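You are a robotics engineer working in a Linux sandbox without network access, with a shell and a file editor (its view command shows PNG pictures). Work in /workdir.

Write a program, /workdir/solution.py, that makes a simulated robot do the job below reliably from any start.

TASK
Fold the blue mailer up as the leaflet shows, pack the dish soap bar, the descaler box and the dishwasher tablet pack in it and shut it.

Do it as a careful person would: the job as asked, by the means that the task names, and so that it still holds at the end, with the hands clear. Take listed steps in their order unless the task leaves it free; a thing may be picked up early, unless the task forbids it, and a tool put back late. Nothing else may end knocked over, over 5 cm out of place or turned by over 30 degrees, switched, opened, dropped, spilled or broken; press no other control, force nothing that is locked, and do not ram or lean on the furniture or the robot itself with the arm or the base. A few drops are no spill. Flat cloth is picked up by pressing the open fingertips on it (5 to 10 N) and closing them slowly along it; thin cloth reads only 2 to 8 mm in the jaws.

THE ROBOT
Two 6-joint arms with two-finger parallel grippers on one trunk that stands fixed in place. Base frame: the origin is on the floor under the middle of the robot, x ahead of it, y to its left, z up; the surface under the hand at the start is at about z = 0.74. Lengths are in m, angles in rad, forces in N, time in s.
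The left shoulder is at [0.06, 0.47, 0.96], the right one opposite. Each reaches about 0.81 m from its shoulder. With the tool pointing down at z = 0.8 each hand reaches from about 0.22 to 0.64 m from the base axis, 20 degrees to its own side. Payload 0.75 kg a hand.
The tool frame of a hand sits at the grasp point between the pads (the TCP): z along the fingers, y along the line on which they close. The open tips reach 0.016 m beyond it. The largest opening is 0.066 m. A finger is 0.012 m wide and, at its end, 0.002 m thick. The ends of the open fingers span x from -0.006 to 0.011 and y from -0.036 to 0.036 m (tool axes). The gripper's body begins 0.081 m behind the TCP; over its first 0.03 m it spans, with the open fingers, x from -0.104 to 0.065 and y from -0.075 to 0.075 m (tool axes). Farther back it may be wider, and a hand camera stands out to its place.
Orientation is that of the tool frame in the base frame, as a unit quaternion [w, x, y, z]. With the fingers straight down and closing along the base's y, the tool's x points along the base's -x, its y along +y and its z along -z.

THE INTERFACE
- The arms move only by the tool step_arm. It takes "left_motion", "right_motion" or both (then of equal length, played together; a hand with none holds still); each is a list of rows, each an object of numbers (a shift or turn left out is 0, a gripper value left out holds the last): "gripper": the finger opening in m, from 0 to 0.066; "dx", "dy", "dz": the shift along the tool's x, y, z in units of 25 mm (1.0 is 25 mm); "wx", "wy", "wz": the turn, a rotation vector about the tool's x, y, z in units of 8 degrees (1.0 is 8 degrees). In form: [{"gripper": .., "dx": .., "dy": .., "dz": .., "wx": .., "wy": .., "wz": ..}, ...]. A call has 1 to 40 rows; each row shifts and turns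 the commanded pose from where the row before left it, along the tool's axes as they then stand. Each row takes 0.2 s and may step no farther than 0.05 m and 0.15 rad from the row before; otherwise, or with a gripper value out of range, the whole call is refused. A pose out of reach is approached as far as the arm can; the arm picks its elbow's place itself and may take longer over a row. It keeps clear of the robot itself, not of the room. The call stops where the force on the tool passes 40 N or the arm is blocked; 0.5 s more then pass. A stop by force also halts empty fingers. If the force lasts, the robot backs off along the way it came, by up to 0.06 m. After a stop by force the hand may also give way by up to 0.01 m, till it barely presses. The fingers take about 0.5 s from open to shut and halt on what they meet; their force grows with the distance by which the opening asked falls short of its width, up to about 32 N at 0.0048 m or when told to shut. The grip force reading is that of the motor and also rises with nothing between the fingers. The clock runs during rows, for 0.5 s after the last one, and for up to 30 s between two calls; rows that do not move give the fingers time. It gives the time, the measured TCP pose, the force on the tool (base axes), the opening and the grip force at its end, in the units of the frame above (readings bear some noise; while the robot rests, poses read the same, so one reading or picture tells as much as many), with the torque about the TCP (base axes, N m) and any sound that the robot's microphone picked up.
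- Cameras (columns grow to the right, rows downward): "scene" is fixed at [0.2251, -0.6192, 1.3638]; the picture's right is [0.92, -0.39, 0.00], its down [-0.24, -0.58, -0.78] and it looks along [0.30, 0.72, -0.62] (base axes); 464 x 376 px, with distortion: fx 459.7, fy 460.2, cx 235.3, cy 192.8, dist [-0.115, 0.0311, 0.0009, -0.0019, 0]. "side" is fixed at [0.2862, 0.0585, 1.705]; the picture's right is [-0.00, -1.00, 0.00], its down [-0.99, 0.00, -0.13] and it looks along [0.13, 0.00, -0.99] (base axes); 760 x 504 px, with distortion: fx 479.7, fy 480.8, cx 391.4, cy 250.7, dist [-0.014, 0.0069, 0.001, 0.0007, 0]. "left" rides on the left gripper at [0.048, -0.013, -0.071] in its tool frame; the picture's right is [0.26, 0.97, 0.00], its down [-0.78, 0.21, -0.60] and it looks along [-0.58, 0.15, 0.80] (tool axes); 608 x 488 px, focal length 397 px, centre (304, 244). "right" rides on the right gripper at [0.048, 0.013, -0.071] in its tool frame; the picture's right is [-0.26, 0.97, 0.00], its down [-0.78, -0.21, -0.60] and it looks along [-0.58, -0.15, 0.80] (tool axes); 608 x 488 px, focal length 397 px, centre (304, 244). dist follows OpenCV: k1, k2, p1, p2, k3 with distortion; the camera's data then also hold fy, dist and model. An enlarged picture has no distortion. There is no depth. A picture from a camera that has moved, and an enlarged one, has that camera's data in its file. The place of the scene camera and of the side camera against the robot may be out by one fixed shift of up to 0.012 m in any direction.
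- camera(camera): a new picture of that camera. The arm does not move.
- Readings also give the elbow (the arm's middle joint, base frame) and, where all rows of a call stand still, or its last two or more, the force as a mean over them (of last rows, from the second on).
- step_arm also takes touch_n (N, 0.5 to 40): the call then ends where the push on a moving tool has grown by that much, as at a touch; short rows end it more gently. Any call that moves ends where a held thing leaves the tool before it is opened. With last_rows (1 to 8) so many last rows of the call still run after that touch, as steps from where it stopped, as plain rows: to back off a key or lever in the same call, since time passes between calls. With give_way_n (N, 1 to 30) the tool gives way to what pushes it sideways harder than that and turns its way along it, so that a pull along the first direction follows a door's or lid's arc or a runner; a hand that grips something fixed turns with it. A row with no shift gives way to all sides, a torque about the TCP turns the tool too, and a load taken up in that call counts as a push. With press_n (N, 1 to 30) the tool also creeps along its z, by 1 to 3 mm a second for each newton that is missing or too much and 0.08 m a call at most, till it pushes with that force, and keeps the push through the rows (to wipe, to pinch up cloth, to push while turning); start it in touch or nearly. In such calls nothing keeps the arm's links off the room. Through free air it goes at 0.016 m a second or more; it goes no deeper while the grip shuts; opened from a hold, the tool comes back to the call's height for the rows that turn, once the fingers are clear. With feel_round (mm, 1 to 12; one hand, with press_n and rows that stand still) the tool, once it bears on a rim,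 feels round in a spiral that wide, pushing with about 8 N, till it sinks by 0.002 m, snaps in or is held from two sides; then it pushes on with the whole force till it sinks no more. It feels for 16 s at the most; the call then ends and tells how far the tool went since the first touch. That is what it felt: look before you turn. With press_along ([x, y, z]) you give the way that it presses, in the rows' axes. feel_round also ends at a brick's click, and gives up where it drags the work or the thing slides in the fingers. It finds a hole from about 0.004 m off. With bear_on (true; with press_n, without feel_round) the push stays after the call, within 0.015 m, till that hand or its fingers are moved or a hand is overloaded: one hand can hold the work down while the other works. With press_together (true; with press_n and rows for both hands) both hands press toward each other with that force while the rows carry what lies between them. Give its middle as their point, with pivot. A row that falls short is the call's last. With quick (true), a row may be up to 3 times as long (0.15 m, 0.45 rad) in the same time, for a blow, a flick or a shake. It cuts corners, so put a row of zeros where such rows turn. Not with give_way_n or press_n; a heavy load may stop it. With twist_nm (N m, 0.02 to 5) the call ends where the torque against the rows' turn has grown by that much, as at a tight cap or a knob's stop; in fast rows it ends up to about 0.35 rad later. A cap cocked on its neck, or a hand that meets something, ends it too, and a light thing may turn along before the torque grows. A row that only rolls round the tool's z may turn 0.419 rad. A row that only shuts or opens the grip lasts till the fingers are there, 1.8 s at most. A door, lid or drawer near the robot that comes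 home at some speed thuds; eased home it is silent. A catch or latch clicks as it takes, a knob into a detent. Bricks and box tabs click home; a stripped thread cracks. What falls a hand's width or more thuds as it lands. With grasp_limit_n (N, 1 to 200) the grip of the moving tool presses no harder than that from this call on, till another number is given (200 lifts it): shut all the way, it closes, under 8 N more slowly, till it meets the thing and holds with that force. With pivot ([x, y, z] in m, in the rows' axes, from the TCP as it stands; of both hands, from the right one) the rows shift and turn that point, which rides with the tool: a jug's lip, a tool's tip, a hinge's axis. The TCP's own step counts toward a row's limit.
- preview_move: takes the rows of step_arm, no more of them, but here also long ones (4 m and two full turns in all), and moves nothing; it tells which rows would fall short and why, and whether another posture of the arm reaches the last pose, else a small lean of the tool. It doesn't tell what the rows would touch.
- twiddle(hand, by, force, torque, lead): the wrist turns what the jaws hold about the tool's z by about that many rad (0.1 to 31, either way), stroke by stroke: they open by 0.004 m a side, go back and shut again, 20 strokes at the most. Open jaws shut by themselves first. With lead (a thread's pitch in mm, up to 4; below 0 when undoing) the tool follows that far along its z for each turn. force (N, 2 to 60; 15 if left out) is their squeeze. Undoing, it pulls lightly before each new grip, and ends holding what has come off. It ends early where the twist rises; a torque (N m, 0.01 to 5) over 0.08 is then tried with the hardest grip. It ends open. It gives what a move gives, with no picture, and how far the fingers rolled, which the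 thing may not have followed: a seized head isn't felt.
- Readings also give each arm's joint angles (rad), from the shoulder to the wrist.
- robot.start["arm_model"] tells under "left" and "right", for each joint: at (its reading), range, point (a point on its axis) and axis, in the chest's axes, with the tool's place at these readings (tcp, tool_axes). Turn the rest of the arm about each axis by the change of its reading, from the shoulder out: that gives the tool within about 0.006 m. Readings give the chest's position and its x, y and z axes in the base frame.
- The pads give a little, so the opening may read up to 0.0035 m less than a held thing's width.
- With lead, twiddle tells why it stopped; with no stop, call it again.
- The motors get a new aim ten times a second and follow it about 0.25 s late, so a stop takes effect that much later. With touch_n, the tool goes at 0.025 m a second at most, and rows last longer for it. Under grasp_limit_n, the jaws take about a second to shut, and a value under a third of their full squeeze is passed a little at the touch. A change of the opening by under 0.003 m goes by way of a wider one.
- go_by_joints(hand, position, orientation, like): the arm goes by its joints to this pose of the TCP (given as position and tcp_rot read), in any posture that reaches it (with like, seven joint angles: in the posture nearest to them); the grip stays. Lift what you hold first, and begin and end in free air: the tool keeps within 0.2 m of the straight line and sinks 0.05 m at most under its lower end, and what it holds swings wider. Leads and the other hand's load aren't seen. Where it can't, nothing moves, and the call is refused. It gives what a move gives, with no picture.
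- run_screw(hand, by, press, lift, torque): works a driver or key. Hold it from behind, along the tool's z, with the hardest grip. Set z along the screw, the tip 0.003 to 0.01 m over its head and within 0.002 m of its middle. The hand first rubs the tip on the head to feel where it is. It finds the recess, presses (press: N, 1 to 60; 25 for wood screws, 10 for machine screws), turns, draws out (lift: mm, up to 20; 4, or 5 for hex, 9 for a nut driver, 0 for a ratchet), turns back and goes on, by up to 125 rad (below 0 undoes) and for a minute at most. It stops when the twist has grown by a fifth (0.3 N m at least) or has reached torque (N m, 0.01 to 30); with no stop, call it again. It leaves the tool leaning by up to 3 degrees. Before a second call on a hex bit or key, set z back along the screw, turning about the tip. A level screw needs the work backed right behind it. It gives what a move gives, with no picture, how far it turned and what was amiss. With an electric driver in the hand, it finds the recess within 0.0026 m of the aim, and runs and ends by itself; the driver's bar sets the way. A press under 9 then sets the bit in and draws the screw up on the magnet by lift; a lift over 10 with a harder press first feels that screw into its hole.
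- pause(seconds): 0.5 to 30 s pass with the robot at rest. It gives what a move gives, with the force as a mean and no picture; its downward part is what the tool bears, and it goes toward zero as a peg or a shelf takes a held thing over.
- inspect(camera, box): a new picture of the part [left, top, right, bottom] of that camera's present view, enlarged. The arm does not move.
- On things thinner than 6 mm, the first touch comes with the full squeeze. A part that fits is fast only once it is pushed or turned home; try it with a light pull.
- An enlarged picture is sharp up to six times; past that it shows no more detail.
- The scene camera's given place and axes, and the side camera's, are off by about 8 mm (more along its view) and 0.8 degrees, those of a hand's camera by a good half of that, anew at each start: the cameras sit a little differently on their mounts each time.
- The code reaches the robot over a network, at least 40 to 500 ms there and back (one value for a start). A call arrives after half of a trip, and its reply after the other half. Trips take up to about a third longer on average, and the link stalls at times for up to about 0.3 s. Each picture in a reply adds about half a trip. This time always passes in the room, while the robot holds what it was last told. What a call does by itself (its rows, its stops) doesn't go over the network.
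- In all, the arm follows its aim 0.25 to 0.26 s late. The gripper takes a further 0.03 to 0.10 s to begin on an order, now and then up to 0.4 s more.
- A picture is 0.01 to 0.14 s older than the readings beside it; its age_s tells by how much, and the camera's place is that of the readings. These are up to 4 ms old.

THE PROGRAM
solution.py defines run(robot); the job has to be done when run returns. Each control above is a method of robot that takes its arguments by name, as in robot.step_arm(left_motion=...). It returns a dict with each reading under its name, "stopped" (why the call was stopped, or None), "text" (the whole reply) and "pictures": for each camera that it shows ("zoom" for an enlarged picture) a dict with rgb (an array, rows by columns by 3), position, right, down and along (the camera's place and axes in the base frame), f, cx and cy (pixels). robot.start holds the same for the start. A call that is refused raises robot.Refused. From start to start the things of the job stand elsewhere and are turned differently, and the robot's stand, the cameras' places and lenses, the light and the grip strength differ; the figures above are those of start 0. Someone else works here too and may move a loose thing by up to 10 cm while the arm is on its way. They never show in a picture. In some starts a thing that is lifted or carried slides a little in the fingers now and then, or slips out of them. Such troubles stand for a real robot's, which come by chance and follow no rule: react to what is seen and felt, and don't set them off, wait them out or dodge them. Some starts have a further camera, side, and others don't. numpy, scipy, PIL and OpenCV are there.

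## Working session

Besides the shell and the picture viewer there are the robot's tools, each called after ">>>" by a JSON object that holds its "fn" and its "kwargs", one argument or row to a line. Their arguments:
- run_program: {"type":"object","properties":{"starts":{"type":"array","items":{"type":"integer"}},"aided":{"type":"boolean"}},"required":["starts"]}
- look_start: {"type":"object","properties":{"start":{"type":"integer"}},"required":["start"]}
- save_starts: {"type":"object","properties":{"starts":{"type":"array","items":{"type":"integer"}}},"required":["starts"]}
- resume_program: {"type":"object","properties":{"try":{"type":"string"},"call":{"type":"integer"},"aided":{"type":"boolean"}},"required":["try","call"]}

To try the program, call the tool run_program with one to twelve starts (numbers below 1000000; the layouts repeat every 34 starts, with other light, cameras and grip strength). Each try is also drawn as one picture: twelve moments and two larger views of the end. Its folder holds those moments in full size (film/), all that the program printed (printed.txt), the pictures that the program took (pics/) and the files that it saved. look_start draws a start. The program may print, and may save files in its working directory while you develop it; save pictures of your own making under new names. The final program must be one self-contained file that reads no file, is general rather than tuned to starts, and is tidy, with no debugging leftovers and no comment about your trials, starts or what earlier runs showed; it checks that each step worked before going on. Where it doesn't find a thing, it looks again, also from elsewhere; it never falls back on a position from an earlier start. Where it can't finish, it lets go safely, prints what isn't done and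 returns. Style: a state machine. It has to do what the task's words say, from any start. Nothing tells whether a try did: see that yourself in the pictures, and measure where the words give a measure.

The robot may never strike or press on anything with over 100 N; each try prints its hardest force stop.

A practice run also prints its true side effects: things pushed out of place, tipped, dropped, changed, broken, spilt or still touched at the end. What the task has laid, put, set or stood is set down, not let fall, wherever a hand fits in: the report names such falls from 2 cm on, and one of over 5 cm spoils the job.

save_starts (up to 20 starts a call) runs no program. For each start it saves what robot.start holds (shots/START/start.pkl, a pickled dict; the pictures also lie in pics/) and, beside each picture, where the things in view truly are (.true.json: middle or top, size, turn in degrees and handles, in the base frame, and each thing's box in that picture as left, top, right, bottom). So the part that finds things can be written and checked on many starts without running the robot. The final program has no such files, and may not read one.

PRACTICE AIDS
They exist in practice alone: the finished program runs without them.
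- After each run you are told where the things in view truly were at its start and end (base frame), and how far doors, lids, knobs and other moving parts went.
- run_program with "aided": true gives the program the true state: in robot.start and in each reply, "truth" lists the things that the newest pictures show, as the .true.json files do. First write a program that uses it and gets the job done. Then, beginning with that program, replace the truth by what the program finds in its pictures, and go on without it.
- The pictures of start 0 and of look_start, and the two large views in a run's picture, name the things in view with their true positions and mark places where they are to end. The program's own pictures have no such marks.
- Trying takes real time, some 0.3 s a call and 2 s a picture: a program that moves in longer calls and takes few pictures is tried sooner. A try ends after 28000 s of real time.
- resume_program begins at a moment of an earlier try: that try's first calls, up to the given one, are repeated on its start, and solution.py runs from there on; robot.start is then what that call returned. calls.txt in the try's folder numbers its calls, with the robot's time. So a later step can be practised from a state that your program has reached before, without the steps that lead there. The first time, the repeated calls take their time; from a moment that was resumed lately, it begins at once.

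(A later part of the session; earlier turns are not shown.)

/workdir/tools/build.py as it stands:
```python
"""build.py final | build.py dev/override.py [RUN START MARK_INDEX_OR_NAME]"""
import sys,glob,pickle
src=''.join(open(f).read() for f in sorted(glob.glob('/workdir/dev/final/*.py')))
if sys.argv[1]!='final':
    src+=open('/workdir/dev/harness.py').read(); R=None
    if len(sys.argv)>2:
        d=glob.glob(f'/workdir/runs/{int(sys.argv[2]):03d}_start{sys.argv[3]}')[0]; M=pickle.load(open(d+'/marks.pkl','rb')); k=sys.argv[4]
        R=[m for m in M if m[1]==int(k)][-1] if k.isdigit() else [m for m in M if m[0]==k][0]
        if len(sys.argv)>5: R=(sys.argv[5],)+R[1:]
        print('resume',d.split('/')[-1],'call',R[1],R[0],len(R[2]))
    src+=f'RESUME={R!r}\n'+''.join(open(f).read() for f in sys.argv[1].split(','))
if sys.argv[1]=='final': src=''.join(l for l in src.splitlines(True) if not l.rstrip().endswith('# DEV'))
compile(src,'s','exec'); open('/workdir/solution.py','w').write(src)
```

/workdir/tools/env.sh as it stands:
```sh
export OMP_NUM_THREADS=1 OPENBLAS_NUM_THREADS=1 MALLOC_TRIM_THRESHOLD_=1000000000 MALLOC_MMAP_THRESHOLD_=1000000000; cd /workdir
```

```bash
cd /workdir && . tools/env.sh; python3 tools/build.py final; grep -n -i -E "DEV|open\(|pickle|truth" solution.py | head -20; wc -l solution.py; python3 -m py_compile solution.py && cp solution.py tmp/solution_090.py; diff tmp/solution_081.py solution.py | head -300
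```

```text
2342 solution.py
1308c1308
<         closing += [(side, shift(z=z) @ across_item(), 50) for z in (3, 95)]
---
>         closing += [(side, shift(x, 0, z) @ across_item(), 50) for x, z in ((2, 3), (2, 90), (-23, 115))]
1476c1476,1481
<         return self.holds[side] == name and (name not in self.PINCHED or 1 < self.arms[side].opening < 5)
---
>         """Whether a hand still holds a panel. The front wall must not have slid in the fingers."""
>         arm = self.arms[side]
>         if self.holds[side] != name or name in self.PINCHED and not 1 < arm.opening < 5:
>             return False
>         slide = apply(inverse(self.mailer.frame) @ arm.pose, FINGERTIP) - apply(on_front_wall(side, 87), FINGERTIP)
>         return name != "front wall" or abs(slide[1]) < 15 and slide[2] < 5
1532a1538,1544
>     def follow(self, mailer):
>         """Note how the mailer stands now; what is packed has moved with it."""
>         for item in self.items:
>             if item.packed:
>                 item.frame = mailer.frame @ inverse(self.mailer.frame) @ item.frame
>         self.mailer = mailer
> 
1538c1550
<         self.mailer = self.track(views + self.fixed_views())
---
>         self.follow(self.track(views + self.fixed_views()))
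1589c1601,1602
<         "shut the lid": ("shut",)}
---
>         "shut the lid": ("shut",),
>         "square the front wall": ("square_front_wall",)}
1595c1608
<         self.places, self.pried = {}, set()
---
>         self.places = {}
1726c1739
<         leeway = 3 if all(item.packed for item in self.items) else 1
---
>         leeway = 3 if any(item.packed for item in self.items) else 1
1778c1791
<         self.mailer = self.mailer.changed(self.places[stage])
---
>         self.follow(self.mailer.changed(self.places[stage]))
1785,1789c1798,1802
<         for side in SIDES:
<             if self.is_holding(side, "front wall") and not self.is_placed(stage):
<                 self.carry(side, stage)
<         for _ in range(3 if stage in FLAT_STAGES else 0):
<             if not self.is_placed(stage):
---
>         for _ in range(3):
>             for side in SIDES:
>                 if self.is_holding(side, "front wall") and not self.is_placed(stage):
>                     self.carry(side, stage)
>             if stage in FLAT_STAGES and not self.is_placed(stage):
1806a1820,1821
>             if not self.is_holding(side, name):
>                 raise Trouble("the mailer has slid in the fingers")
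1833c1848
<             if name in self.pried:
---
>             if self.mailer.angles[name] > 4:
1841d1855
<             self.pried.add(name)
1855a1870,1871
>             if self.mailer.angles[f"right {name} ear"] < 4:
>                 raise Trouble(f"the finger has passed over the right {name} ear")
1949c1965,1967
<         return self.measure(side)[name + " outer"] > 30
---
>         if self.measure(side)[name + " outer"] < 30:
>             raise Trouble(f"the {name} flap has not come up")
>         return True
1967,1968c1985,1986
<         if self.mailer.angles[name + " outer"] < 30 and not self.raise_side(side):
<             return False
---
>         if self.mailer.angles[name + " outer"] < 30:
>             self.raise_side(side)
2000a2019,2020
>             self.release(RIGHT)
>             self.measure(LEFT)
2013,2018c2033,2043
<         ways = itertools.product(leans, sorted(SIDES, key=lambda side: -side * frame[1, 3]),
<                                  sorted((frame, frame @ turn(Z, 180)), key=lambda way: -way[0, 0]))
<         return next(((side, way, lean) for lean, side, way in ways if self.can_grasp(side, item, way @ across_item(lean), margin)), None)
< 
<     def beside(self, item):
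<         return cKDTree(np.vstack([other.points() for other in self.items if other is not item] + [self.mailer.points()]))
---
>         over_berth = self.places["closing"] @ shift(*item.berth, 70) @ across_item()
>         for lean, side in itertools.product(leans, sorted(SIDES, key=lambda side: -side * frame[1, 3])):
>             for way in sorted((frame, frame @ turn(Z, 180)), key=lambda way: -way[0, 0]):
>                 if (self.can_grasp(side, item, way @ across_item(lean), margin)
>                         and (lean != PACKING_LEAN or self.arms[side].is_easy(over_berth))):
>                     return side, way, lean
>         return None
> 
>     def beside(self, item, with_mailer=True):
>         things = [other for other in self.items if other is not item] + [self.mailer] * with_mailer
>         return cKDTree(np.vstack([thing.points() for thing in things]))
2064c2089
<         """Press on a thing that the fingers cannot get round, and draw it to where they can."""
---
>         """Press on a thing that the fingers cannot get round, and draw it to where they can; if need be, against the mailer."""
2073,2074c2098
<         def moves():
<             others = self.beside(item)
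---
>         def moves(others):
2085,2088c2109,2112
<             for margin in (10, 4):
<                 hands = [(side, slant) for side, *slant in itertools.product(SIDES, range(90, 450, 20), (15, 25, 35))
<                          if all(has_room(side, slant, shift(z=z), margin) for z in (0, 70))]
<                 for move in moves() if hands else ():
---
>             for margin, others in ((10, self.beside(item)), (4, self.beside(item)), (4, self.beside(item, False))):
>                 hands = [(side, (heading, lean)) for lean, side, heading in itertools.product((15, 25, 35, 45), SIDES, range(90, 450, 10))
>                          if all(has_room(side, (heading, lean), shift(z=z), margin) for z in (0, 70))]
>                 for move in moves(others) if hands else ():
2102a2127,2128
>             self.rest()
>             self.measure(side)
2198a2225
>             self.place_box()
2227,2229c2254
<             if not self.is_placed("closing"):
<                 self.hold("closing")
<                 self.release(RIGHT)
---
>             self.place_box()
2297a2323,2338
> 
>     def square_front_wall(self):
>         """Push the front wall back if it has given way to the tuck flap."""
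>         on_wall = partial(against_wall, FRONT)
>         if self.mailer.angles["front"] < 84:
>             self.press(LEFT, "rim", ON_RIM, 14, 40)
>             self.reach(RIGHT, shift(z=60) @ on_wall(62), 0)
>             self.go(RIGHT, [on_wall(62)])
>             self.body.settle(RIGHT)
>             self.expect({"front": 87}, 8)
>             self.go(RIGHT, [on_wall(91)] * 3, pace=4, load=2 * X)
>             self.go(RIGHT, [on_wall(65), shift(z=60) @ on_wall(65)], load=0 * Z)
>             self.rest()
>             self.measure(RIGHT)
>             self.rest()
>         return self.mailer.angles["front"] >= 84 - 2 * self.tries
```

>>> {"fn": "run_program", "kwargs": {
  "starts": [253,254,255,256,257,258,259,260,261,262],
  "aided": false
}}

```text
start 253: the program ran to its end; ended at 1419 s after 795 calls; force stops 0; side effects: none; picture: runs/090_start253/film.png
truly, at the start (base frame, m): blue mailer middle [0.347, -0.048, 0.741], turned -129.0 degrees; dish soap bar middle [0.535, 0.175, 0.749], turned 43.0 degrees; blue mailer inside top [0.35, -0.05, 0.743], turned -129.0 degrees; descaler box middle [0.36, 0.237, 0.748], turned 81.0 degrees; dishwasher tablet pack middle [0.373, -0.308, 0.748], turned -9.0 degrees; blue mailer left front ear middle [0.35, 0.077, 0.741], turned to -0.0 degrees (shut 90.0, open 0.0); blue mailer left outer wall middle [0.419, 0.042, 0.741], turned to -0.0 degrees (shut 90.0, open 0.0); blue mailer left wall top middle [0.441, 0.069, 0.741], turned to -0.0 degrees (shut 90.0, open 0.0); blue mailer left inner wall middle [0.462, 0.095, 0.741], turned to -0.0 degrees (shut 90.0, open 0.0); blue mailer front wall middle [0.287, 0.0, 0.741], turned to 0.0 degrees (shut 90.0, open 0.0); blue mailer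 right back ear middle [0.343, -0.173, 0.741], turned to 0.0 degrees (shut 90.0, open 0.0); blue mailer right outer wall middle [0.274, -0.137, 0.741], turned to -0.0 degrees (shut 90.0, open 0.0); blue mailer right wall top middle [0.252, -0.165, 0.741], turned to -0.0 degrees (shut 90.0, open 0.0); blue mailer back wall middle [0.407, -0.096, 0.741], turned to -0.0 degrees (shut 90.0, open 0.0); vent tube middle [0.372, 0.375, 0.8], turned -90.0 degrees; blue mailer right front ear middle [0.225, -0.078, 0.741], turned to -0.0 degrees (shut 90.0, open 0.0)
truly, at the end (base frame, m): blue mailer middle [0.376, -0.034, 0.741], turned -89.0 degrees; dish soap bar middle [0.378, -0.033, 0.769], turned 2.0 degrees; blue mailer inside top [0.38, -0.034, 0.743], turned -89.0 degrees; descaler box middle [0.378, -0.003, 0.751], turned 1.0 degrees; dishwasher tablet pack middle [0.38, -0.057, 0.751], turned 1.0 degrees; vent tube middle [0.372, 0.375, 0.8], turned -90.0 degrees; vent tube middle [0.442, 0.375, 0.8], turned -90.0 degrees; vent tube middle [0.512, 0.375, 0.8], turned -90.0 degrees; bottle teat middle [0.352, 0.465, 0.758], turned -90.0 degrees; blue mailer right wall top middle [0.378, -0.114, 0.805], turned to 86.7 degrees (shut 90.0, open 0.0); bottle teat middle [0.437, 0.465, 0.758], turned -90.0 degrees; blue mailer right outer wall middle [0.378, -0.117, 0.773], turned to 89.6 degrees (shut 90.0, open 0.0); blue mailer right front ear middle [0.351, -0.114, 0.772], turned to 89.3 degrees (shut 90.0, open 0.0); blue mailer right inner wall middle [0.378, -0.11, 0.774], turned to 92.6 degrees (shut 90.0, open 0.0); blue mailer right lid wing middle [0.38, -0.102, 0.78], turned to 99.4 degrees (shut 90.0, open 0.0); blue mailer right back ear middle [0.403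, -0.113, 0.771], turned to 89.4 degrees (shut 90.0, open 0.0)
truly, parts that move: blue mailer left front ear turns from 90 (shut) to 0 (open) degrees: -0 at the start, -54.2 to 143.3 on the way, 89.4 at the end; blue mailer left outer wall turns from 90 (shut) to 0 (open) degrees: -0 at the start, -0.2 to 90.3 on the way, 89.6 at the end; blue mailer left wall top turns from 90 (shut) to 0 (open) degrees: -0 at the start, -0 to 99.2 on the way, 82.2 at the end; blue mailer left inner wall turns from 90 (shut) to 0 (open) degrees: -0 at the start, -0 to 109.6 on the way, 97.1 at the end; blue mailer front wall turns from 90 (shut) to 0 (open) degrees: 0 at the start, 0 to 156.5 on the way, 87.9 at the end; blue mailer right back ear turns from 90 (shut) to 0 (open) degrees: 0 at the start, -49.5 to 142.3 on the way, 89.4 at the end; blue mailer right outer wall turns from 90 (shut) to 0 (open) degrees: -0 at the start, -0.1 to 90.4 on the way, 89.6 at the end; blue mailer right wall top turns from 90 (shut) to 0 (open) degrees: -0 at the start, -0 to 99.5 on the way, 86.7 at the end
lay the blank straight: the descaler box has been moved

start 254: the program ran to its end; ended at 1118 s after 777 calls; force stops 0; side effects: none; picture: runs/090_start254/film.png
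truly, at the start (base frame, m): blue mailer middle [0.308, 0.038, 0.741], turned -86.0 degrees; dish soap bar middle [0.298, 0.343, 0.749], turned -11.0 degrees; blue mailer inside top [0.312, 0.039, 0.743], turned -86.0 degrees; descaler box middle [0.442, 0.328, 0.748], turned 25.0 degrees; dishwasher tablet pack middle [0.504, -0.159, 0.748], turned -23.0 degrees; vent tube middle [0.392, 0.475, 0.8], turned -90.0 degrees; vent tube middle [0.462, 0.475, 0.8], turned -90.0 degrees; vent tube middle [0.322, 0.475, 0.8], turned -90.0 degrees; blue mailer right outer wall middle [0.317, -0.076, 0.741], turned to -0.0 degrees (shut 90.0, open 0.0); blue mailer right wall top middle [0.319, -0.111, 0.741], turned to -0.0 degrees (shut 90.0, open 0.0); blue mailer right back ear middle [0.391, -0.055, 0.741], turned to 0.0 degrees (shut 90.0, open 0.0); blue mailer right inner wall middle [0.322, -0.145, 0.741], turned to -0.0 degrees (shut 90.0, open 0.0); blue mailer right front ear middle [0.24, -0.067, 0.741], turned to -0.0 degrees (shut 90.0, open 0.0); blue mailer left inner wall middle [0.294, 0.222, 0.741], turned to -0.0 degrees (shut 90.0, open 0.0); blue mailer right lid wing middle [0.466, -0.045, 0.741], turned to 0.0 degrees (shut 90.0, open 0.0); blue mailer back wall middle [0.385, 0.044, 0.741], turned to -0.0 degrees (shut 90.0, open 0.0)
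truly, at the end (base frame, m): blue mailer middle [0.368, -0.028, 0.741], turned -89.0 degrees; dish soap bar middle [0.369, -0.027, 0.769], turned -179.0 degrees; blue mailer inside top [0.372, -0.028, 0.743], turned -89.0 degrees; descaler box middle [0.373, 0.009, 0.751], turned 0.0 degrees; dishwasher tablet pack middle [0.369, -0.05, 0.751], turned 0.0 degrees; vent tube middle [0.392, 0.475, 0.8], turned -90.0 degrees; vent tube middle [0.322, 0.475, 0.8], turned -90.0 degrees; vent tube middle [0.462, 0.475, 0.8], turned -90.0 degrees; blue mailer right wall top middle [0.369, -0.109, 0.805], turned to 83.9 degrees (shut 90.0, open 0.0); blue mailer right outer wall middle [0.369, -0.112, 0.773], turned to 89.6 degrees (shut 90.0, open 0.0); blue mailer right inner wall middle [0.369, -0.105, 0.775], turned to 95.4 degrees (shut 90.0, open 0.0); blue mailer right back ear middle [0.395, -0.108, 0.772], turned to 89.4 degrees (shut 90.0, open 0.0); blue mailer right front ear middle [0.344, -0.109, 0.771], turned to 89.4 degrees (shut 90.0, open 0.0); blue mailer right lid wing middle [0.373, -0.097, 0.78], turned to 98.6 degrees (shut 90.0, open 0.0); blue mailer left wall top middle [0.366, 0.052, 0.805], turned to 82.7 degrees (shut 90.0, open 0.0); bottle teat middle [0.387, 0.565, 0.758], turned -90.0 degrees
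truly, parts that move: blue mailer right outer wall turns from 90 (shut) to 0 (open) degrees: -0 at the start, -0.1 to 90.4 on the way, 89.6 at the end; blue mailer right wall top turns from 90 (shut) to 0 (open) degrees: -0 at the start, -0 to 97.3 on the way, 83.9 at the end; blue mailer right back ear turns from 90 (shut) to 0 (open) degrees: 0 at the start, -42.3 to 141.8 on the way, 89.4 at the end; blue mailer right inner wall turns from 90 (shut) to 0 (open) degrees: -0 at the start, -0 to 110.5 on the way, 95.4 at the end; blue mailer right front ear turns from 90 (shut) to 0 (open) degrees: -0 at the start, -43.9 to 137.6 on the way, 89.4 at the end; blue mailer left inner wall turns from 90 (shut) to 0 (open) degrees: -0 at the start, -0 to 111.2 on the way, 96.6 at the end; blue mailer right lid wing turns from 90 (shut) to 0 (open) degrees: 0 at the start, 0 to 172 on the way, 98.6 at the end; blue mailer back wall turns from 90 (shut) to 0 (open) degrees: -0 at the start, -0 to 153.2 on the way, 89.3 at the end

start 255: the program ran to its end; ended at 1750 s after 954 calls; force stops 0; side effects: none; picture: runs/090_start255/film.png
truly, at the start (base frame, m): blue mailer middle [0.331, -0.111, 0.741], turned -74.0 degrees; dish soap bar middle [0.34, 0.214, 0.749], turned 84.0 degrees; blue mailer inside top [0.335, -0.11, 0.743], turned -74.0 degrees; descaler box middle [0.463, 0.128, 0.748], turned 144.0 degrees; dishwasher tablet pack middle [0.637, -0.272, 0.748], turned 134.0 degrees; blue mailer right outer wall middle [0.364, -0.221, 0.741], turned to -0.0 degrees (shut 90.0, open 0.0); blue mailer right back ear middle [0.432, -0.185, 0.741], turned to 0.0 degrees (shut 90.0, open 0.0); blue mailer right wall top middle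 [0.373, -0.255, 0.741], turned to -0.0 degrees (shut 90.0, open 0.0); blue mailer right front ear middle [0.287, -0.228, 0.741], turned to -0.0 degrees (shut 90.0, open 0.0); blue mailer right inner wall middle [0.383, -0.287, 0.741], turned to -0.0 degrees (shut 90.0, open 0.0); blue mailer back wall middle [0.405, -0.089, 0.741], turned to -0.0 degrees (shut 90.0, open 0.0); blue mailer front wall middle [0.258, -0.133, 0.741], turned to -0.0 degrees (shut 90.0, open 0.0); blue mailer right lid wing middle [0.503, -0.159, 0.741], turned to 0.0 degrees (shut 90.0, open 0.0); blue mailer lid middle [0.477, -0.068, 0.741], turned to -0.0 degrees (shut 90.0, open 0.0); blue mailer left inner wall middle [0.279, 0.065, 0.741], turned to -0.0 degrees (shut 90.0, open 0.0); blue mailer left wall top middle [0.289, 0.033, 0.741], turned to -0.0 degrees (shut 90.0, open 0.0)
truly, at the end (base frame, m): blue mailer middle [0.371, -0.053, 0.741], turned -91.0 degrees; dish soap bar middle [0.375, -0.051, 0.769], turned 180.0 degrees; blue mailer inside top [0.375, -0.053, 0.743], turned -91.0 degrees; descaler box middle [0.375, -0.025, 0.751], turned -179.0 degrees; dishwasher tablet pack middle [0.372, -0.077, 0.751], turned 180.0 degrees; vent tube middle [0.422, 0.325, 0.8], turned -90.0 degrees; vent tube middle [0.492, 0.325, 0.8], turned -90.0 degrees; vent tube middle [0.562, 0.325, 0.8], turned -90.0 degrees; bottle teat middle [0.402, 0.415, 0.758], turned -90.0 degrees; blue mailer right wall top middle [0.37, -0.133, 0.805], turned to 81.7 degrees (shut 90.0, open 0.0); bottle teat middle [0.487, 0.415, 0.758], turned -90.0 degrees; blue mailer right outer wall middle [0.37, -0.137, 0.773], turned to 89.6 degrees (shut 90.0, open 0.0); blue mailer right inner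 wall middle [0.37, -0.13, 0.775], turned to 97.5 degrees (shut 90.0, open 0.0); blue mailer right lid wing middle [0.372, -0.121, 0.78], turned to 99.5 degrees (shut 90.0, open 0.0); pink teat cover middle [0.362, 0.54, 0.759], turned -90.0 degrees; bottle teat middle [0.572, 0.415, 0.758], turned -90.0 degrees
truly, parts that move: blue mailer right outer wall turns from 90 (shut) to 0 (open) degrees: -0 at the start, -0.1 to 90.4 on the way, 89.6 at the end; blue mailer right back ear turns from 90 (shut) to 0 (open) degrees: 0 at the start, -44.2 to 137.4 on the way, 89.4 at the end; blue mailer right wall top turns from 90 (shut) to 0 (open) degrees: -0 at the start, -0 to 99.2 on the way, 81.7 at the end; blue mailer right front ear turns from 90 (shut) to 0 (open) degrees: -0 at the start, -51 to 136.9 on the way, 89.3 at the end; blue mailer right inner wall turns from 90 (shut) to 0 (open) degrees: -0 at the start, -0 to 110.9 on the way, 97.5 at the end; blue mailer back wall turns from 90 (shut) to 0 (open) degrees: -0 at the start, -0 to 153.6 on the way, 91.2 at the end; blue mailer front wall turns from 90 (shut) to 0 (open) degrees: -0 at the start, -0 to 155.5 on the way, 86.5 at the end; blue mailer right lid wing turns from 90 (shut) to 0 (open) degrees: 0 at the start, 0 to 172 on the way, 99.5 at the end
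lay the blank straight: the dish soap bar has been moved
pack the descaler box: stopped in row 15 (left hand): the held thing left the tool; the commanded pose is now the measured one
pack the descaler box: stopped in row 8 (left hand): the held thing left the tool; the commanded pose is now the measured one

start 256: the program ran to its end; ended at 1006 s after 696 calls; force stops 0; side effects: none; picture: runs/090_start256/film.png
truly, at the start (base frame, m): blue mailer middle [0.32, -0.056, 0.741], turned -70.0 degrees; dish soap bar middle [0.514, 0.158, 0.749], turned -79.0 degrees; blue mailer inside top [0.324, -0.054, 0.743], turned -70.0 degrees; descaler box middle [0.418, 0.23, 0.748], turned 90.0 degrees; dishwasher tablet pack middle [0.329, -0.335, 0.748], turned 174.0 degrees; blue mailer right wall top middle [0.371, -0.196, 0.741], turned to -0.0 degrees (shut 90.0, open 0.0); blue mailer right outer wall middle [0.359, -0.164, 0.741], turned to -0.0 degrees (shut 90.0, open 0.0); blue mailer right inner wall middle [0.383, -0.228, 0.741], turned to -0.0 degrees (shut 90.0, open 0.0); blue mailer right back ear middle [0.425, -0.123, 0.741], turned to 0.0 degrees (shut 90.0, open 0.0); blue mailer right front ear middle [0.283, -0.175, 0.741], turned to -0.0 degrees (shut 90.0, open 0.0); blue mailer right lid wing middle [0.495, -0.093, 0.741], turned to 0.0 degrees (shut 90.0, open 0.0); blue mailer back wall middle [0.392, -0.029, 0.741], turned to -0.0 degrees (shut 90.0, open 0.0); blue mailer front wall middle [0.248, -0.082, 0.741], turned to 0.0 degrees (shut 90.0, open 0.0); blue mailer left back ear middle [0.356, 0.064, 0.741], turned to 0.0 degrees (shut 90.0, open 0.0); blue mailer lid middle [0.463, -0.003, 0.741],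 turned to -0.0 degrees (shut 90.0, open 0.0); blue mailer left outer wall middle [0.28, 0.052, 0.741], turned to -0.0 degrees (shut 90.0, open 0.0)
truly, at the end (base frame, m): blue mailer middle [0.367, -0.03, 0.741], turned -87.0 degrees; dish soap bar middle [0.369, -0.03, 0.769], turned 3.0 degrees; blue mailer inside top [0.371, -0.03, 0.743], turned -87.0 degrees; descaler box middle [0.371, 0.001, 0.751], turned 0.0 degrees; dishwasher tablet pack middle [0.368, -0.053, 0.751], turned 2.0 degrees; vent tube middle [0.372, 0.375, 0.8], turned -90.0 degrees; vent tube middle [0.442, 0.375, 0.8], turned -90.0 degrees; vent tube middle [0.512, 0.375, 0.8], turned -90.0 degrees; bottle teat middle [0.352, 0.465, 0.758], turned -90.0 degrees; blue mailer right wall top middle [0.37, -0.11, 0.805], turned to 82.0 degrees (shut 90.0, open 0.0); bottle teat middle [0.437, 0.465, 0.758], turned -90.0 degrees; blue mailer right outer wall middle [0.371, -0.113, 0.773], turned to 89.6 degrees (shut 90.0, open 0.0); blue mailer right front ear middle [0.342, -0.111, 0.773], turned to 89.3 degrees (shut 90.0, open 0.0); blue mailer right inner wall middle [0.37, -0.106, 0.775], turned to 97.3 degrees (shut 90.0, open 0.0); blue mailer right lid wing middle [0.372, -0.098, 0.78], turned to 98.6 degrees (shut 90.0, open 0.0); blue mailer right back ear middle [0.396, -0.109, 0.771], turned to 89.4 degrees (shut 90.0, open 0.0)
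truly, parts that move: blue mailer right wall top turns from 90 (shut) to 0 (open) degrees: -0 at the start, -0 to 98.4 on the way, 82 at the end; blue mailer right outer wall turns from 90 (shut) to 0 (open) degrees: -0 at the start, -0.1 to 90.4 on the way, 89.6 at the end; blue mailer right inner wall turns from 90 (shut) to 0 (open) degrees: -0 at the start, -0 to 101.4 on the way, 97.3 at the end; blue mailer right back ear turns from 90 (shut) to 0 (open) degrees: 0 at the start, -41.5 to 144.7 on the way, 89.4 at the end; blue mailer right front ear turns from 90 (shut) to 0 (open) degrees: -0 at the start, -44.1 to 132.1 on the way, 89.3 at the end; blue mailer right lid wing turns from 90 (shut) to 0 (open) degrees: 0 at the start, 0 to 172 on the way, 98.6 at the end; blue mailer back wall turns from 90 (shut) to 0 (open) degrees: -0 at the start, -0 to 153 on the way, 91.2 at the end; blue mailer front wall turns from 90 (shut) to 0 (open) degrees: 0 at the start, 0 to 153.6 on the way, 85.3 at the end

start 257: the program ran to its end; ended at 1194 s after 762 calls; force stops 0; side effects: none; picture: runs/090_start257/film.png
truly, at the start (base frame, m): blue mailer middle [0.318, 0.087, 0.741], turned -90.0 degrees; dish soap bar middle [0.541, 0.252, 0.749], turned -144.0 degrees; blue mailer inside top [0.322, 0.087, 0.743], turned -90.0 degrees; descaler box middle [0.588, 0.372, 0.748], turned 105.0 degrees; dishwasher tablet pack middle [0.523, -0.177, 0.748], turned -153.0 degrees; blue mailer right outer wall middle [0.318, -0.028, 0.741], turned to -0.0 degrees (shut 90.0, open 0.0); blue mailer right wall top middle [0.318, -0.063, 0.741], turned to -0.0 degrees (shut 90.0, open 0.0); blue mailer right back ear middle [0.393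, -0.013, 0.741], turned to 0.0 degrees (shut 90.0, open 0.0); blue mailer right inner wall middle [0.318, -0.097, 0.741], turned to -0.0 degrees (shut 90.0, open 0.0); blue mailer right front ear middle [0.242, -0.013, 0.741], turned to -0.0 degrees (shut 90.0, open 0.0); blue mailer left inner wall middle [0.318, 0.271, 0.741], turned to -0.0 degrees (shut 90.0, open 0.0); blue mailer left wall top middle [0.318, 0.237, 0.741], turned to -0.0 degrees (shut 90.0, open 0.0); blue mailer right lid wing middle [0.469, -0.008, 0.741], turned to 0.0 degrees (shut 90.0, open 0.0); blue mailer left back ear middle [0.394, 0.186, 0.741], turned to 0.0 degrees (shut 90.0, open 0.0); blue mailer left outer wall middle [0.318, 0.202, 0.741], turned to -0.0 degrees (shut 90.0, open 0.0); blue mailer back wall middle [0.395, 0.087, 0.741], turned to -0.0 degrees (shut 90.0, open 0.0)
truly, at the end (base frame, m): blue mailer middle [0.378, -0.015, 0.741], turned -83.0 degrees; dish soap bar middle [0.379, -0.012, 0.769], turned -173.0 degrees; blue mailer inside top [0.382, -0.015, 0.743], turned -83.0 degrees; descaler box middle [0.38, 0.017, 0.751], turned 7.0 degrees; dishwasher tablet pack middle [0.384, -0.039, 0.751], turned 7.0 degrees; vent tube middle [0.422, 0.475, 0.8], turned -90.0 degrees; vent tube middle [0.492, 0.475, 0.8], turned -90.0 degrees; vent tube middle [0.562, 0.475, 0.8], turned -90.0 degrees; blue mailer right wall top middle [0.387, -0.095, 0.805], turned to 83.3 degrees (shut 90.0, open 0.0); blue mailer right outer wall middle [0.388, -0.098, 0.773], turned to 89.6 degrees (shut 90.0, open 0.0); blue mailer right front ear middle [0.361, -0.098, 0.772], turned to 89.4 degrees (shut 90.0, open 0.0); blue mailer right inner wall middle [0.387, -0.091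, 0.775], turned to 96.0 degrees (shut 90.0, open 0.0); blue mailer right lid wing middle [0.388, -0.083, 0.78], turned to 99.0 degrees (shut 90.0, open 0.0); blue mailer right back ear middle [0.412, -0.092, 0.771], turned to 89.4 degrees (shut 90.0, open 0.0); blue mailer left wall top middle [0.368, 0.064, 0.805], turned to 83.1 degrees (shut 90.0, open 0.0); blue mailer left outer wall middle [0.368, 0.068, 0.773], turned to 89.6 degrees (shut 90.0, open 0.0)
truly, parts that move: blue mailer right outer wall turns from 90 (shut) to 0 (open) degrees: -0 at the start, -0.1 to 90.4 on the way, 89.6 at the end; blue mailer right wall top turns from 90 (shut) to 0 (open) degrees: -0 at the start, -0.9 to 97.1 on the way, 83.3 at the end; blue mailer right back ear turns from 90 (shut) to 0 (open) degrees: 0 at the start, -42 to 139.7 on the way, 89.4 at the end; blue mailer right inner wall turns from 90 (shut) to 0 (open) degrees: -0 at the start, -0 to 111.4 on the way, 96 at the end; blue mailer right front ear turns from 90 (shut) to 0 (open) degrees: -0 at the start, -35.8 to 137.7 on the way, 89.4 at the end; blue mailer left inner wall turns from 90 (shut) to 0 (open) degrees: -0 at the start, -0 to 111 on the way, 96.2 at the end; blue mailer left wall top turns from 90 (shut) to 0 (open) degrees: -0 at the start, -0 to 97.3 on the way, 83.1 at the end; blue mailer right lid wing turns from 90 (shut) to 0 (open) degrees: 0 at the start, 0 to 172 on the way, 99 at the end

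start 258: the program ran to its end; ended at 1074 s after 736 calls; force stops 0; side effects: none; picture: runs/090_start258/film.png
truly, at the start (base frame, m): blue mailer middle [0.372, 0.011, 0.741], turned -92.0 degrees; dish soap bar middle [0.585, 0.118, 0.749], turned 122.0 degrees; blue mailer inside top [0.376, 0.011, 0.743], turned -92.0 degrees; descaler box middle [0.558, 0.219, 0.748], turned 54.0 degrees; dishwasher tablet pack middle [0.462, -0.243, 0.748], turned -147.0 degrees; blue mailer right outer wall middle [0.368, -0.104, 0.741], turned to -0.0 degrees (shut 90.0, open 0.0); blue mailer right wall top middle [0.367, -0.139, 0.741], turned to -0.0 degrees (shut 90.0, open 0.0); blue mailer right front ear middle [0.294, -0.087, 0.741], turned to -0.0 degrees (shut 90.0, open 0.0); blue mailer right inner wall middle [0.366, -0.173, 0.741], turned to -0.0 degrees (shut 90.0, open 0.0); blue mailer left front ear middle [0.3, 0.113, 0.741], turned to -0.0 degrees (shut 90.0, open 0.0); blue mailer right back ear middle [0.444, -0.091, 0.741], turned to 0.0 degrees (shut 90.0, open 0.0); blue mailer left outer wall middle [0.376, 0.126, 0.741], turned to -0.0 degrees (shut 90.0, open 0.0); blue mailer left wall top middle [0.377, 0.16, 0.741], turned to -0.0 degrees (shut 90.0, open 0.0); blue mailer front wall middle [0.296, 0.013, 0.741], turned to 0.0 degrees (shut 90.0, open 0.0); blue mailer left inner wall middle [0.378, 0.194, 0.741], turned to -0.0 degrees (shut 90.0, open 0.0); vent tube middle [0.422, 0.325, 0.8], turned -90.0 degrees
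truly, at the end (base frame, m): blue mailer middle [0.371, -0.056, 0.741], turned -87.0 degrees; dish soap bar middle [0.371, -0.056, 0.769], turned -176.0 degrees; blue mailer inside top [0.375, -0.056, 0.743], turned -87.0 degrees; descaler box middle [0.373, -0.023, 0.751], turned 3.0 degrees; dishwasher tablet pack middle [0.375, -0.08, 0.751], turned 4.0 degrees; vent tube middle [0.422, 0.325, 0.8], turned -90.0 degrees; vent tube middle [0.492, 0.325, 0.8], turned -90.0 degrees; vent tube middle [0.562, 0.325, 0.8], turned -90.0 degrees; bottle teat middle [0.402, 0.415, 0.758], turned -90.0 degrees; blue mailer right wall top middle [0.376, -0.136, 0.805], turned to 81.5 degrees (shut 90.0, open 0.0); bottle teat middle [0.487, 0.415, 0.758], turned -90.0 degrees; blue mailer right outer wall middle [0.376, -0.139, 0.773], turned to 89.6 degrees (shut 90.0, open 0.0); blue mailer right front ear middle [0.348, -0.138, 0.773], turned to 89.3 degrees (shut 90.0, open 0.0); blue mailer right inner wall middle [0.376, -0.132, 0.775], turned to 97.8 degrees (shut 90.0, open 0.0); blue mailer right lid wing middle [0.378, -0.124, 0.78], turned to 98.6 degrees (shut 90.0, open 0.0); blue mailer right back ear middle [0.401, -0.134, 0.771], turned to 89.4 degrees (shut 90.0, open 0.0)
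truly, parts that move: blue mailer right outer wall turns from 90 (shut) to 0 (open) degrees: -0 at the start, -0.1 to 90.4 on the way, 89.6 at the end; blue mailer right wall top turns from 90 (shut) to 0 (open) degrees: -0 at the start, -0 to 96 on the way, 81.5 at the end; blue mailer right front ear turns from 90 (shut) to 0 (open) degrees: -0 at the start, -49.4 to 145.5 on the way, 89.3 at the end; blue mailer right inner wall turns from 90 (shut) to 0 (open) degrees: -0 at the start, -0 to 110 on the way, 97.8 at the end; blue mailer left front ear turns from 90 (shut) to 0 (open) degrees: -0 at the start, -49.4 to 138.4 on the way, 89.3 at the end; blue mailer right back ear turns from 90 (shut) to 0 (open) degrees: 0 at the start, -42.5 to 138.6 on the way, 89.4 at the end; blue mailer left outer wall turns from 90 (shut) to 0 (open) degrees: -0 at the start, -0.2 to 90.4 on the way, 89.6 at the end; blue mailer left wall top turns from 90 (shut) to 0 (open) degrees: -0 at the start, -0 to 96.2 on the way, 81.2 at the end

start 259: the program ran to its end; ended at 1208 s after 823 calls; force stops 0; side effects: none; picture: runs/090_start259/film.png
truly, at the start (base frame, m): blue mailer middle [0.367, 0.008, 0.741], turned -118.0 degrees; dish soap bar middle [0.337, 0.281, 0.749], turned 41.0 degrees; blue mailer inside top [0.37, 0.006, 0.743], turned -118.0 degrees; descaler box middle [0.596, 0.146, 0.748], turned 53.0 degrees; dishwasher tablet pack middle [0.356, -0.287, 0.748], turned 165.0 degrees; vent tube middle [0.422, 0.425, 0.8], turned -90.0 degrees; vent tube middle [0.492, 0.425, 0.8], turned -90.0 degrees; blue mailer left inner wall middle [0.453, 0.17, 0.741], turned to -0.0 degrees (shut 90.0, open 0.0); blue mailer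 left wall top middle [0.437, 0.14, 0.741], turned to -0.0 degrees (shut 90.0, open 0.0); blue mailer right wall top middle [0.297, -0.125, 0.741], turned to -0.0 degrees (shut 90.0, open 0.0); blue mailer right outer wall middle [0.313, -0.094, 0.741], turned to -0.0 degrees (shut 90.0, open 0.0); blue mailer right inner wall middle [0.281, -0.155, 0.741], turned to -0.0 degrees (shut 90.0, open 0.0); blue mailer left front ear middle [0.347, 0.131, 0.741], turned to -0.0 degrees (shut 90.0, open 0.0); blue mailer left outer wall middle [0.42, 0.11, 0.741], turned to -0.0 degrees (shut 90.0, open 0.0); vent tube middle [0.562, 0.425, 0.8], turned -90.0 degrees; blue mailer right back ear middle [0.387, -0.115, 0.741], turned to 0.0 degrees (shut 90.0, open 0.0)
truly, at the end (base frame, m): blue mailer middle [0.364, -0.029, 0.741], turned -88.0 degrees; dish soap bar middle [0.366, -0.03, 0.769], turned 1.0 degrees; blue mailer inside top [0.368, -0.029, 0.743], turned -88.0 degrees; descaler box middle [0.368, 0.005, 0.751], turned 2.0 degrees; dishwasher tablet pack middle [0.367, -0.052, 0.751], turned -177.0 degrees; vent tube middle [0.422, 0.425, 0.8], turned -90.0 degrees; vent tube middle [0.492, 0.425, 0.8], turned -90.0 degrees; vent tube middle [0.562, 0.425, 0.8], turned -90.0 degrees; blue mailer right wall top middle [0.366, -0.109, 0.805], turned to 83.7 degrees (shut 90.0, open 0.0); bottle teat middle [0.402, 0.515, 0.758], turned -90.0 degrees; blue mailer right outer wall middle [0.366, -0.113, 0.773], turned to 89.6 degrees (shut 90.0, open 0.0); blue mailer right front ear middle [0.338, -0.11, 0.773], turned to 89.3 degrees (shut 90.0, open 0.0); blue mailer right inner wall middle [0.366, -0.105, 0.775], turned to 95.6 degrees (shut 90.0, open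 0.0); blue mailer right lid wing middle [0.368, -0.097, 0.78], turned to 98.8 degrees (shut 90.0, open 0.0); bottle teat middle [0.487, 0.515, 0.758], turned -90.0 degrees; blue mailer left wall top middle [0.361, 0.051, 0.805], turned to 81.6 degrees (shut 90.0, open 0.0)
truly, parts that move: blue mailer left inner wall turns from 90 (shut) to 0 (open) degrees: -0 at the start, -0 to 111.9 on the way, 97.6 at the end; blue mailer left wall top turns from 90 (shut) to 0 (open) degrees: -0 at the start, -0 to 98.3 on the way, 81.6 at the end; blue mailer right wall top turns from 90 (shut) to 0 (open) degrees: -0 at the start, -0 to 98 on the way, 83.7 at the end; blue mailer right outer wall turns from 90 (shut) to 0 (open) degrees: -0 at the start, -0.1 to 90.4 on the way, 89.6 at the end; blue mailer right inner wall turns from 90 (shut) to 0 (open) degrees: -0 at the start, -0 to 109.6 on the way, 95.6 at the end; blue mailer left front ear turns from 90 (shut) to 0 (open) degrees: -0 at the start, -50.8 to 135.2 on the way, 89.3 at the end; blue mailer left outer wall turns from 90 (shut) to 0 (open) degrees: -0 at the start, -0.2 to 90.3 on the way, 89.6 at the end; blue mailer right back ear turns from 90 (shut) to 0 (open) degrees: 0 at the start, -46.6 to 136.9 on the way, 89.4 at the end
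pack the tablet pack: stopped in row 14 (right hand): the held thing left the tool; the commanded pose is now the measured one

start 260: the program ran to its end; ended at 1367 s after 712 calls; force stops 0; side effects: none; picture: runs/090_start260/film.png
truly, at the start (base frame, m): blue mailer middle [0.305, 0.025, 0.741], turned -91.0 degrees; dish soap bar middle [0.287, 0.337, 0.749], turned -31.0 degrees; blue mailer inside top [0.309, 0.025, 0.743], turned -91.0 degrees; descaler box middle [0.521, 0.192, 0.748], turned -110.0 degrees; dishwasher tablet pack middle [0.476, -0.189, 0.748], turned -54.0 degrees; blue mailer right outer wall middle [0.304, -0.09, 0.741], turned to -0.0 degrees (shut 90.0, open 0.0); blue mailer right front ear middle [0.229, -0.074, 0.741], turned to -0.0 degrees (shut 90.0, open 0.0); blue mailer right wall top middle [0.303, -0.125, 0.741], turned to -0.0 degrees (shut 90.0, open 0.0); blue mailer right inner wall middle [0.303, -0.159, 0.741], turned to -0.0 degrees (shut 90.0, open 0.0); blue mailer right back ear middle [0.379, -0.075, 0.741], turned to 0.0 degrees (shut 90.0, open 0.0); vent tube middle [0.372, 0.425, 0.8], turned -90.0 degrees; blue mailer left inner wall middle [0.307, 0.209, 0.741], turned to -0.0 degrees (shut 90.0, open 0.0); blue mailer front wall middle [0.228, 0.026, 0.741], turned to 0.0 degrees (shut 90.0, open 0.0); blue mailer left wall top middle [0.306, 0.175, 0.741], turned to -0.0 degrees (shut 90.0, open 0.0); blue mailer left outer wall middle [0.306, 0.14, 0.741], turned to -0.0 degrees (shut 90.0, open 0.0); blue mailer left back ear middle [0.381, 0.124, 0.741], turned to 0.0 degrees (shut 90.0, open 0.0)
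truly, at the end (base frame, m): blue mailer middle [0.382, -0.007, 0.741], turned -89.0 degrees; dish soap bar middle [0.385, -0.005, 0.769], turned -179.0 degrees; blue mailer inside top [0.386, -0.006, 0.743], turned -89.0 degrees; descaler box middle [0.382, 0.025, 0.751], turned 179.0 degrees; dishwasher tablet pack middle [0.387, -0.03, 0.751], turned -1.0 degrees; vent tube middle [0.372, 0.425, 0.8], turned -90.0 degrees; vent tube middle [0.442, 0.425, 0.8], turned -90.0 degrees; vent tube middle [0.512, 0.425, 0.8], turned -90.0 degrees; bottle teat middle [0.352, 0.515, 0.758], turned -90.0 degrees; blue mailer right wall top middle [0.383, -0.087, 0.805], turned to 83.3 degrees (shut 90.0, open 0.0); bottle teat middle [0.437, 0.515, 0.758], turned -90.0 degrees; blue mailer left wall top middle [0.381, 0.074, 0.805], turned to 81.1 degrees (shut 90.0, open 0.0); blue mailer right outer wall middle [0.383, -0.09, 0.773], turned to 89.6 degrees (shut 90.0, open 0.0); blue mailer right front ear middle [0.355, -0.087, 0.773], turned to 89.3 degrees (shut 90.0, open 0.0); blue mailer right inner wall middle [0.383, -0.083, 0.775], turned to 96.0 degrees (shut 90.0, open 0.0); blue mailer right back ear middle [0.408, -0.086, 0.771], turned to 89.4 degrees (shut 90.0, open 0.0)
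truly, parts that move: blue mailer right outer wall turns from 90 (shut) to 0 (open) degrees: -0 at the start, -0.1 to 90.4 on the way, 89.6 at the end; blue mailer right front ear turns from 90 (shut) to 0 (open) degrees: -0 at the start, -56.4 to 134.3 on the way, 89.3 at the end; blue mailer right wall top turns from 90 (shut) to 0 (open) degrees: -0 at the start, -0 to 99.5 on the way, 83.3 at the end; blue mailer right inner wall turns from 90 (shut) to 0 (open) degrees: -0 at the start, -0 to 111.1 on the way, 96 at the end; blue mailer right back ear turns from 90 (shut) to 0 (open) degrees: 0 at the start, -49 to 144 on the way, 89.4 at the end; blue mailer left inner wall turns from 90 (shut) to 0 (open) degrees: -0 at the start, -0 to 112.4 on the way, 98.2 at the end; blue mailer front wall turns from 90 (shut) to 0 (open) degrees: 0 at the start, 0 to 157.1 on the way, 86.1 at the end; blue mailer left wall top turns from 90 (shut) to 0 (open) degrees: -0 at the start, -0 to 99.5 on the way, 81.1 at the end
lay the blank straight: the descaler box has been moved

start 261: the program ran to its end; ended at 1464 s after 808 calls; force stops 0; side effects: none; picture: runs/090_start261/film.png
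truly, at the start (base frame, m): blue mailer middle [0.284, -0.029, 0.741], turned -107.0 degrees; dish soap bar middle [0.292, 0.293, 0.749], turned -115.0 degrees; blue mailer inside top [0.288, -0.03, 0.743], turned -107.0 degrees; descaler box middle [0.4, 0.243, 0.748], turned 104.0 degrees; dishwasher tablet pack middle [0.391, -0.255, 0.748], turned -114.0 degrees; blue mailer left inner wall middle [0.338, 0.147, 0.741], turned to -0.0 degrees (shut 90.0, open 0.0); vent tube middle [0.392, 0.425, 0.8], turned -90.0 degrees; vent tube middle [0.322, 0.425, 0.8], turned -90.0 degrees; blue mailer left wall top middle [0.328, 0.115, 0.741], turned to -0.0 degrees (shut 90.0, open 0.0); vent tube middle [0.462, 0.425, 0.8], turned -90.0 degrees; blue mailer right outer wall middle [0.251, -0.139, 0.741], turned to -0.0 degrees (shut 90.0, open 0.0); blue mailer left outer wall middle [0.318, 0.081, 0.741], turned to -0.0 degrees (shut 90.0, open 0.0); blue mailer right back ear middle [0.327, -0.146, 0.741], turned to 0.0 degrees (shut 90.0, open 0.0); blue mailer back wall middle [0.358, -0.051, 0.741], turned to -0.0 degrees (shut 90.0, open 0.0); blue mailer right front ear middle [0.183, -0.102, 0.741], turned to -0.0 degrees (shut 90.0, open 0.0); blue mailer front wall middle [0.211, -0.006, 0.741], turned to 0.0 degrees (shut 90.0, open 0.0)
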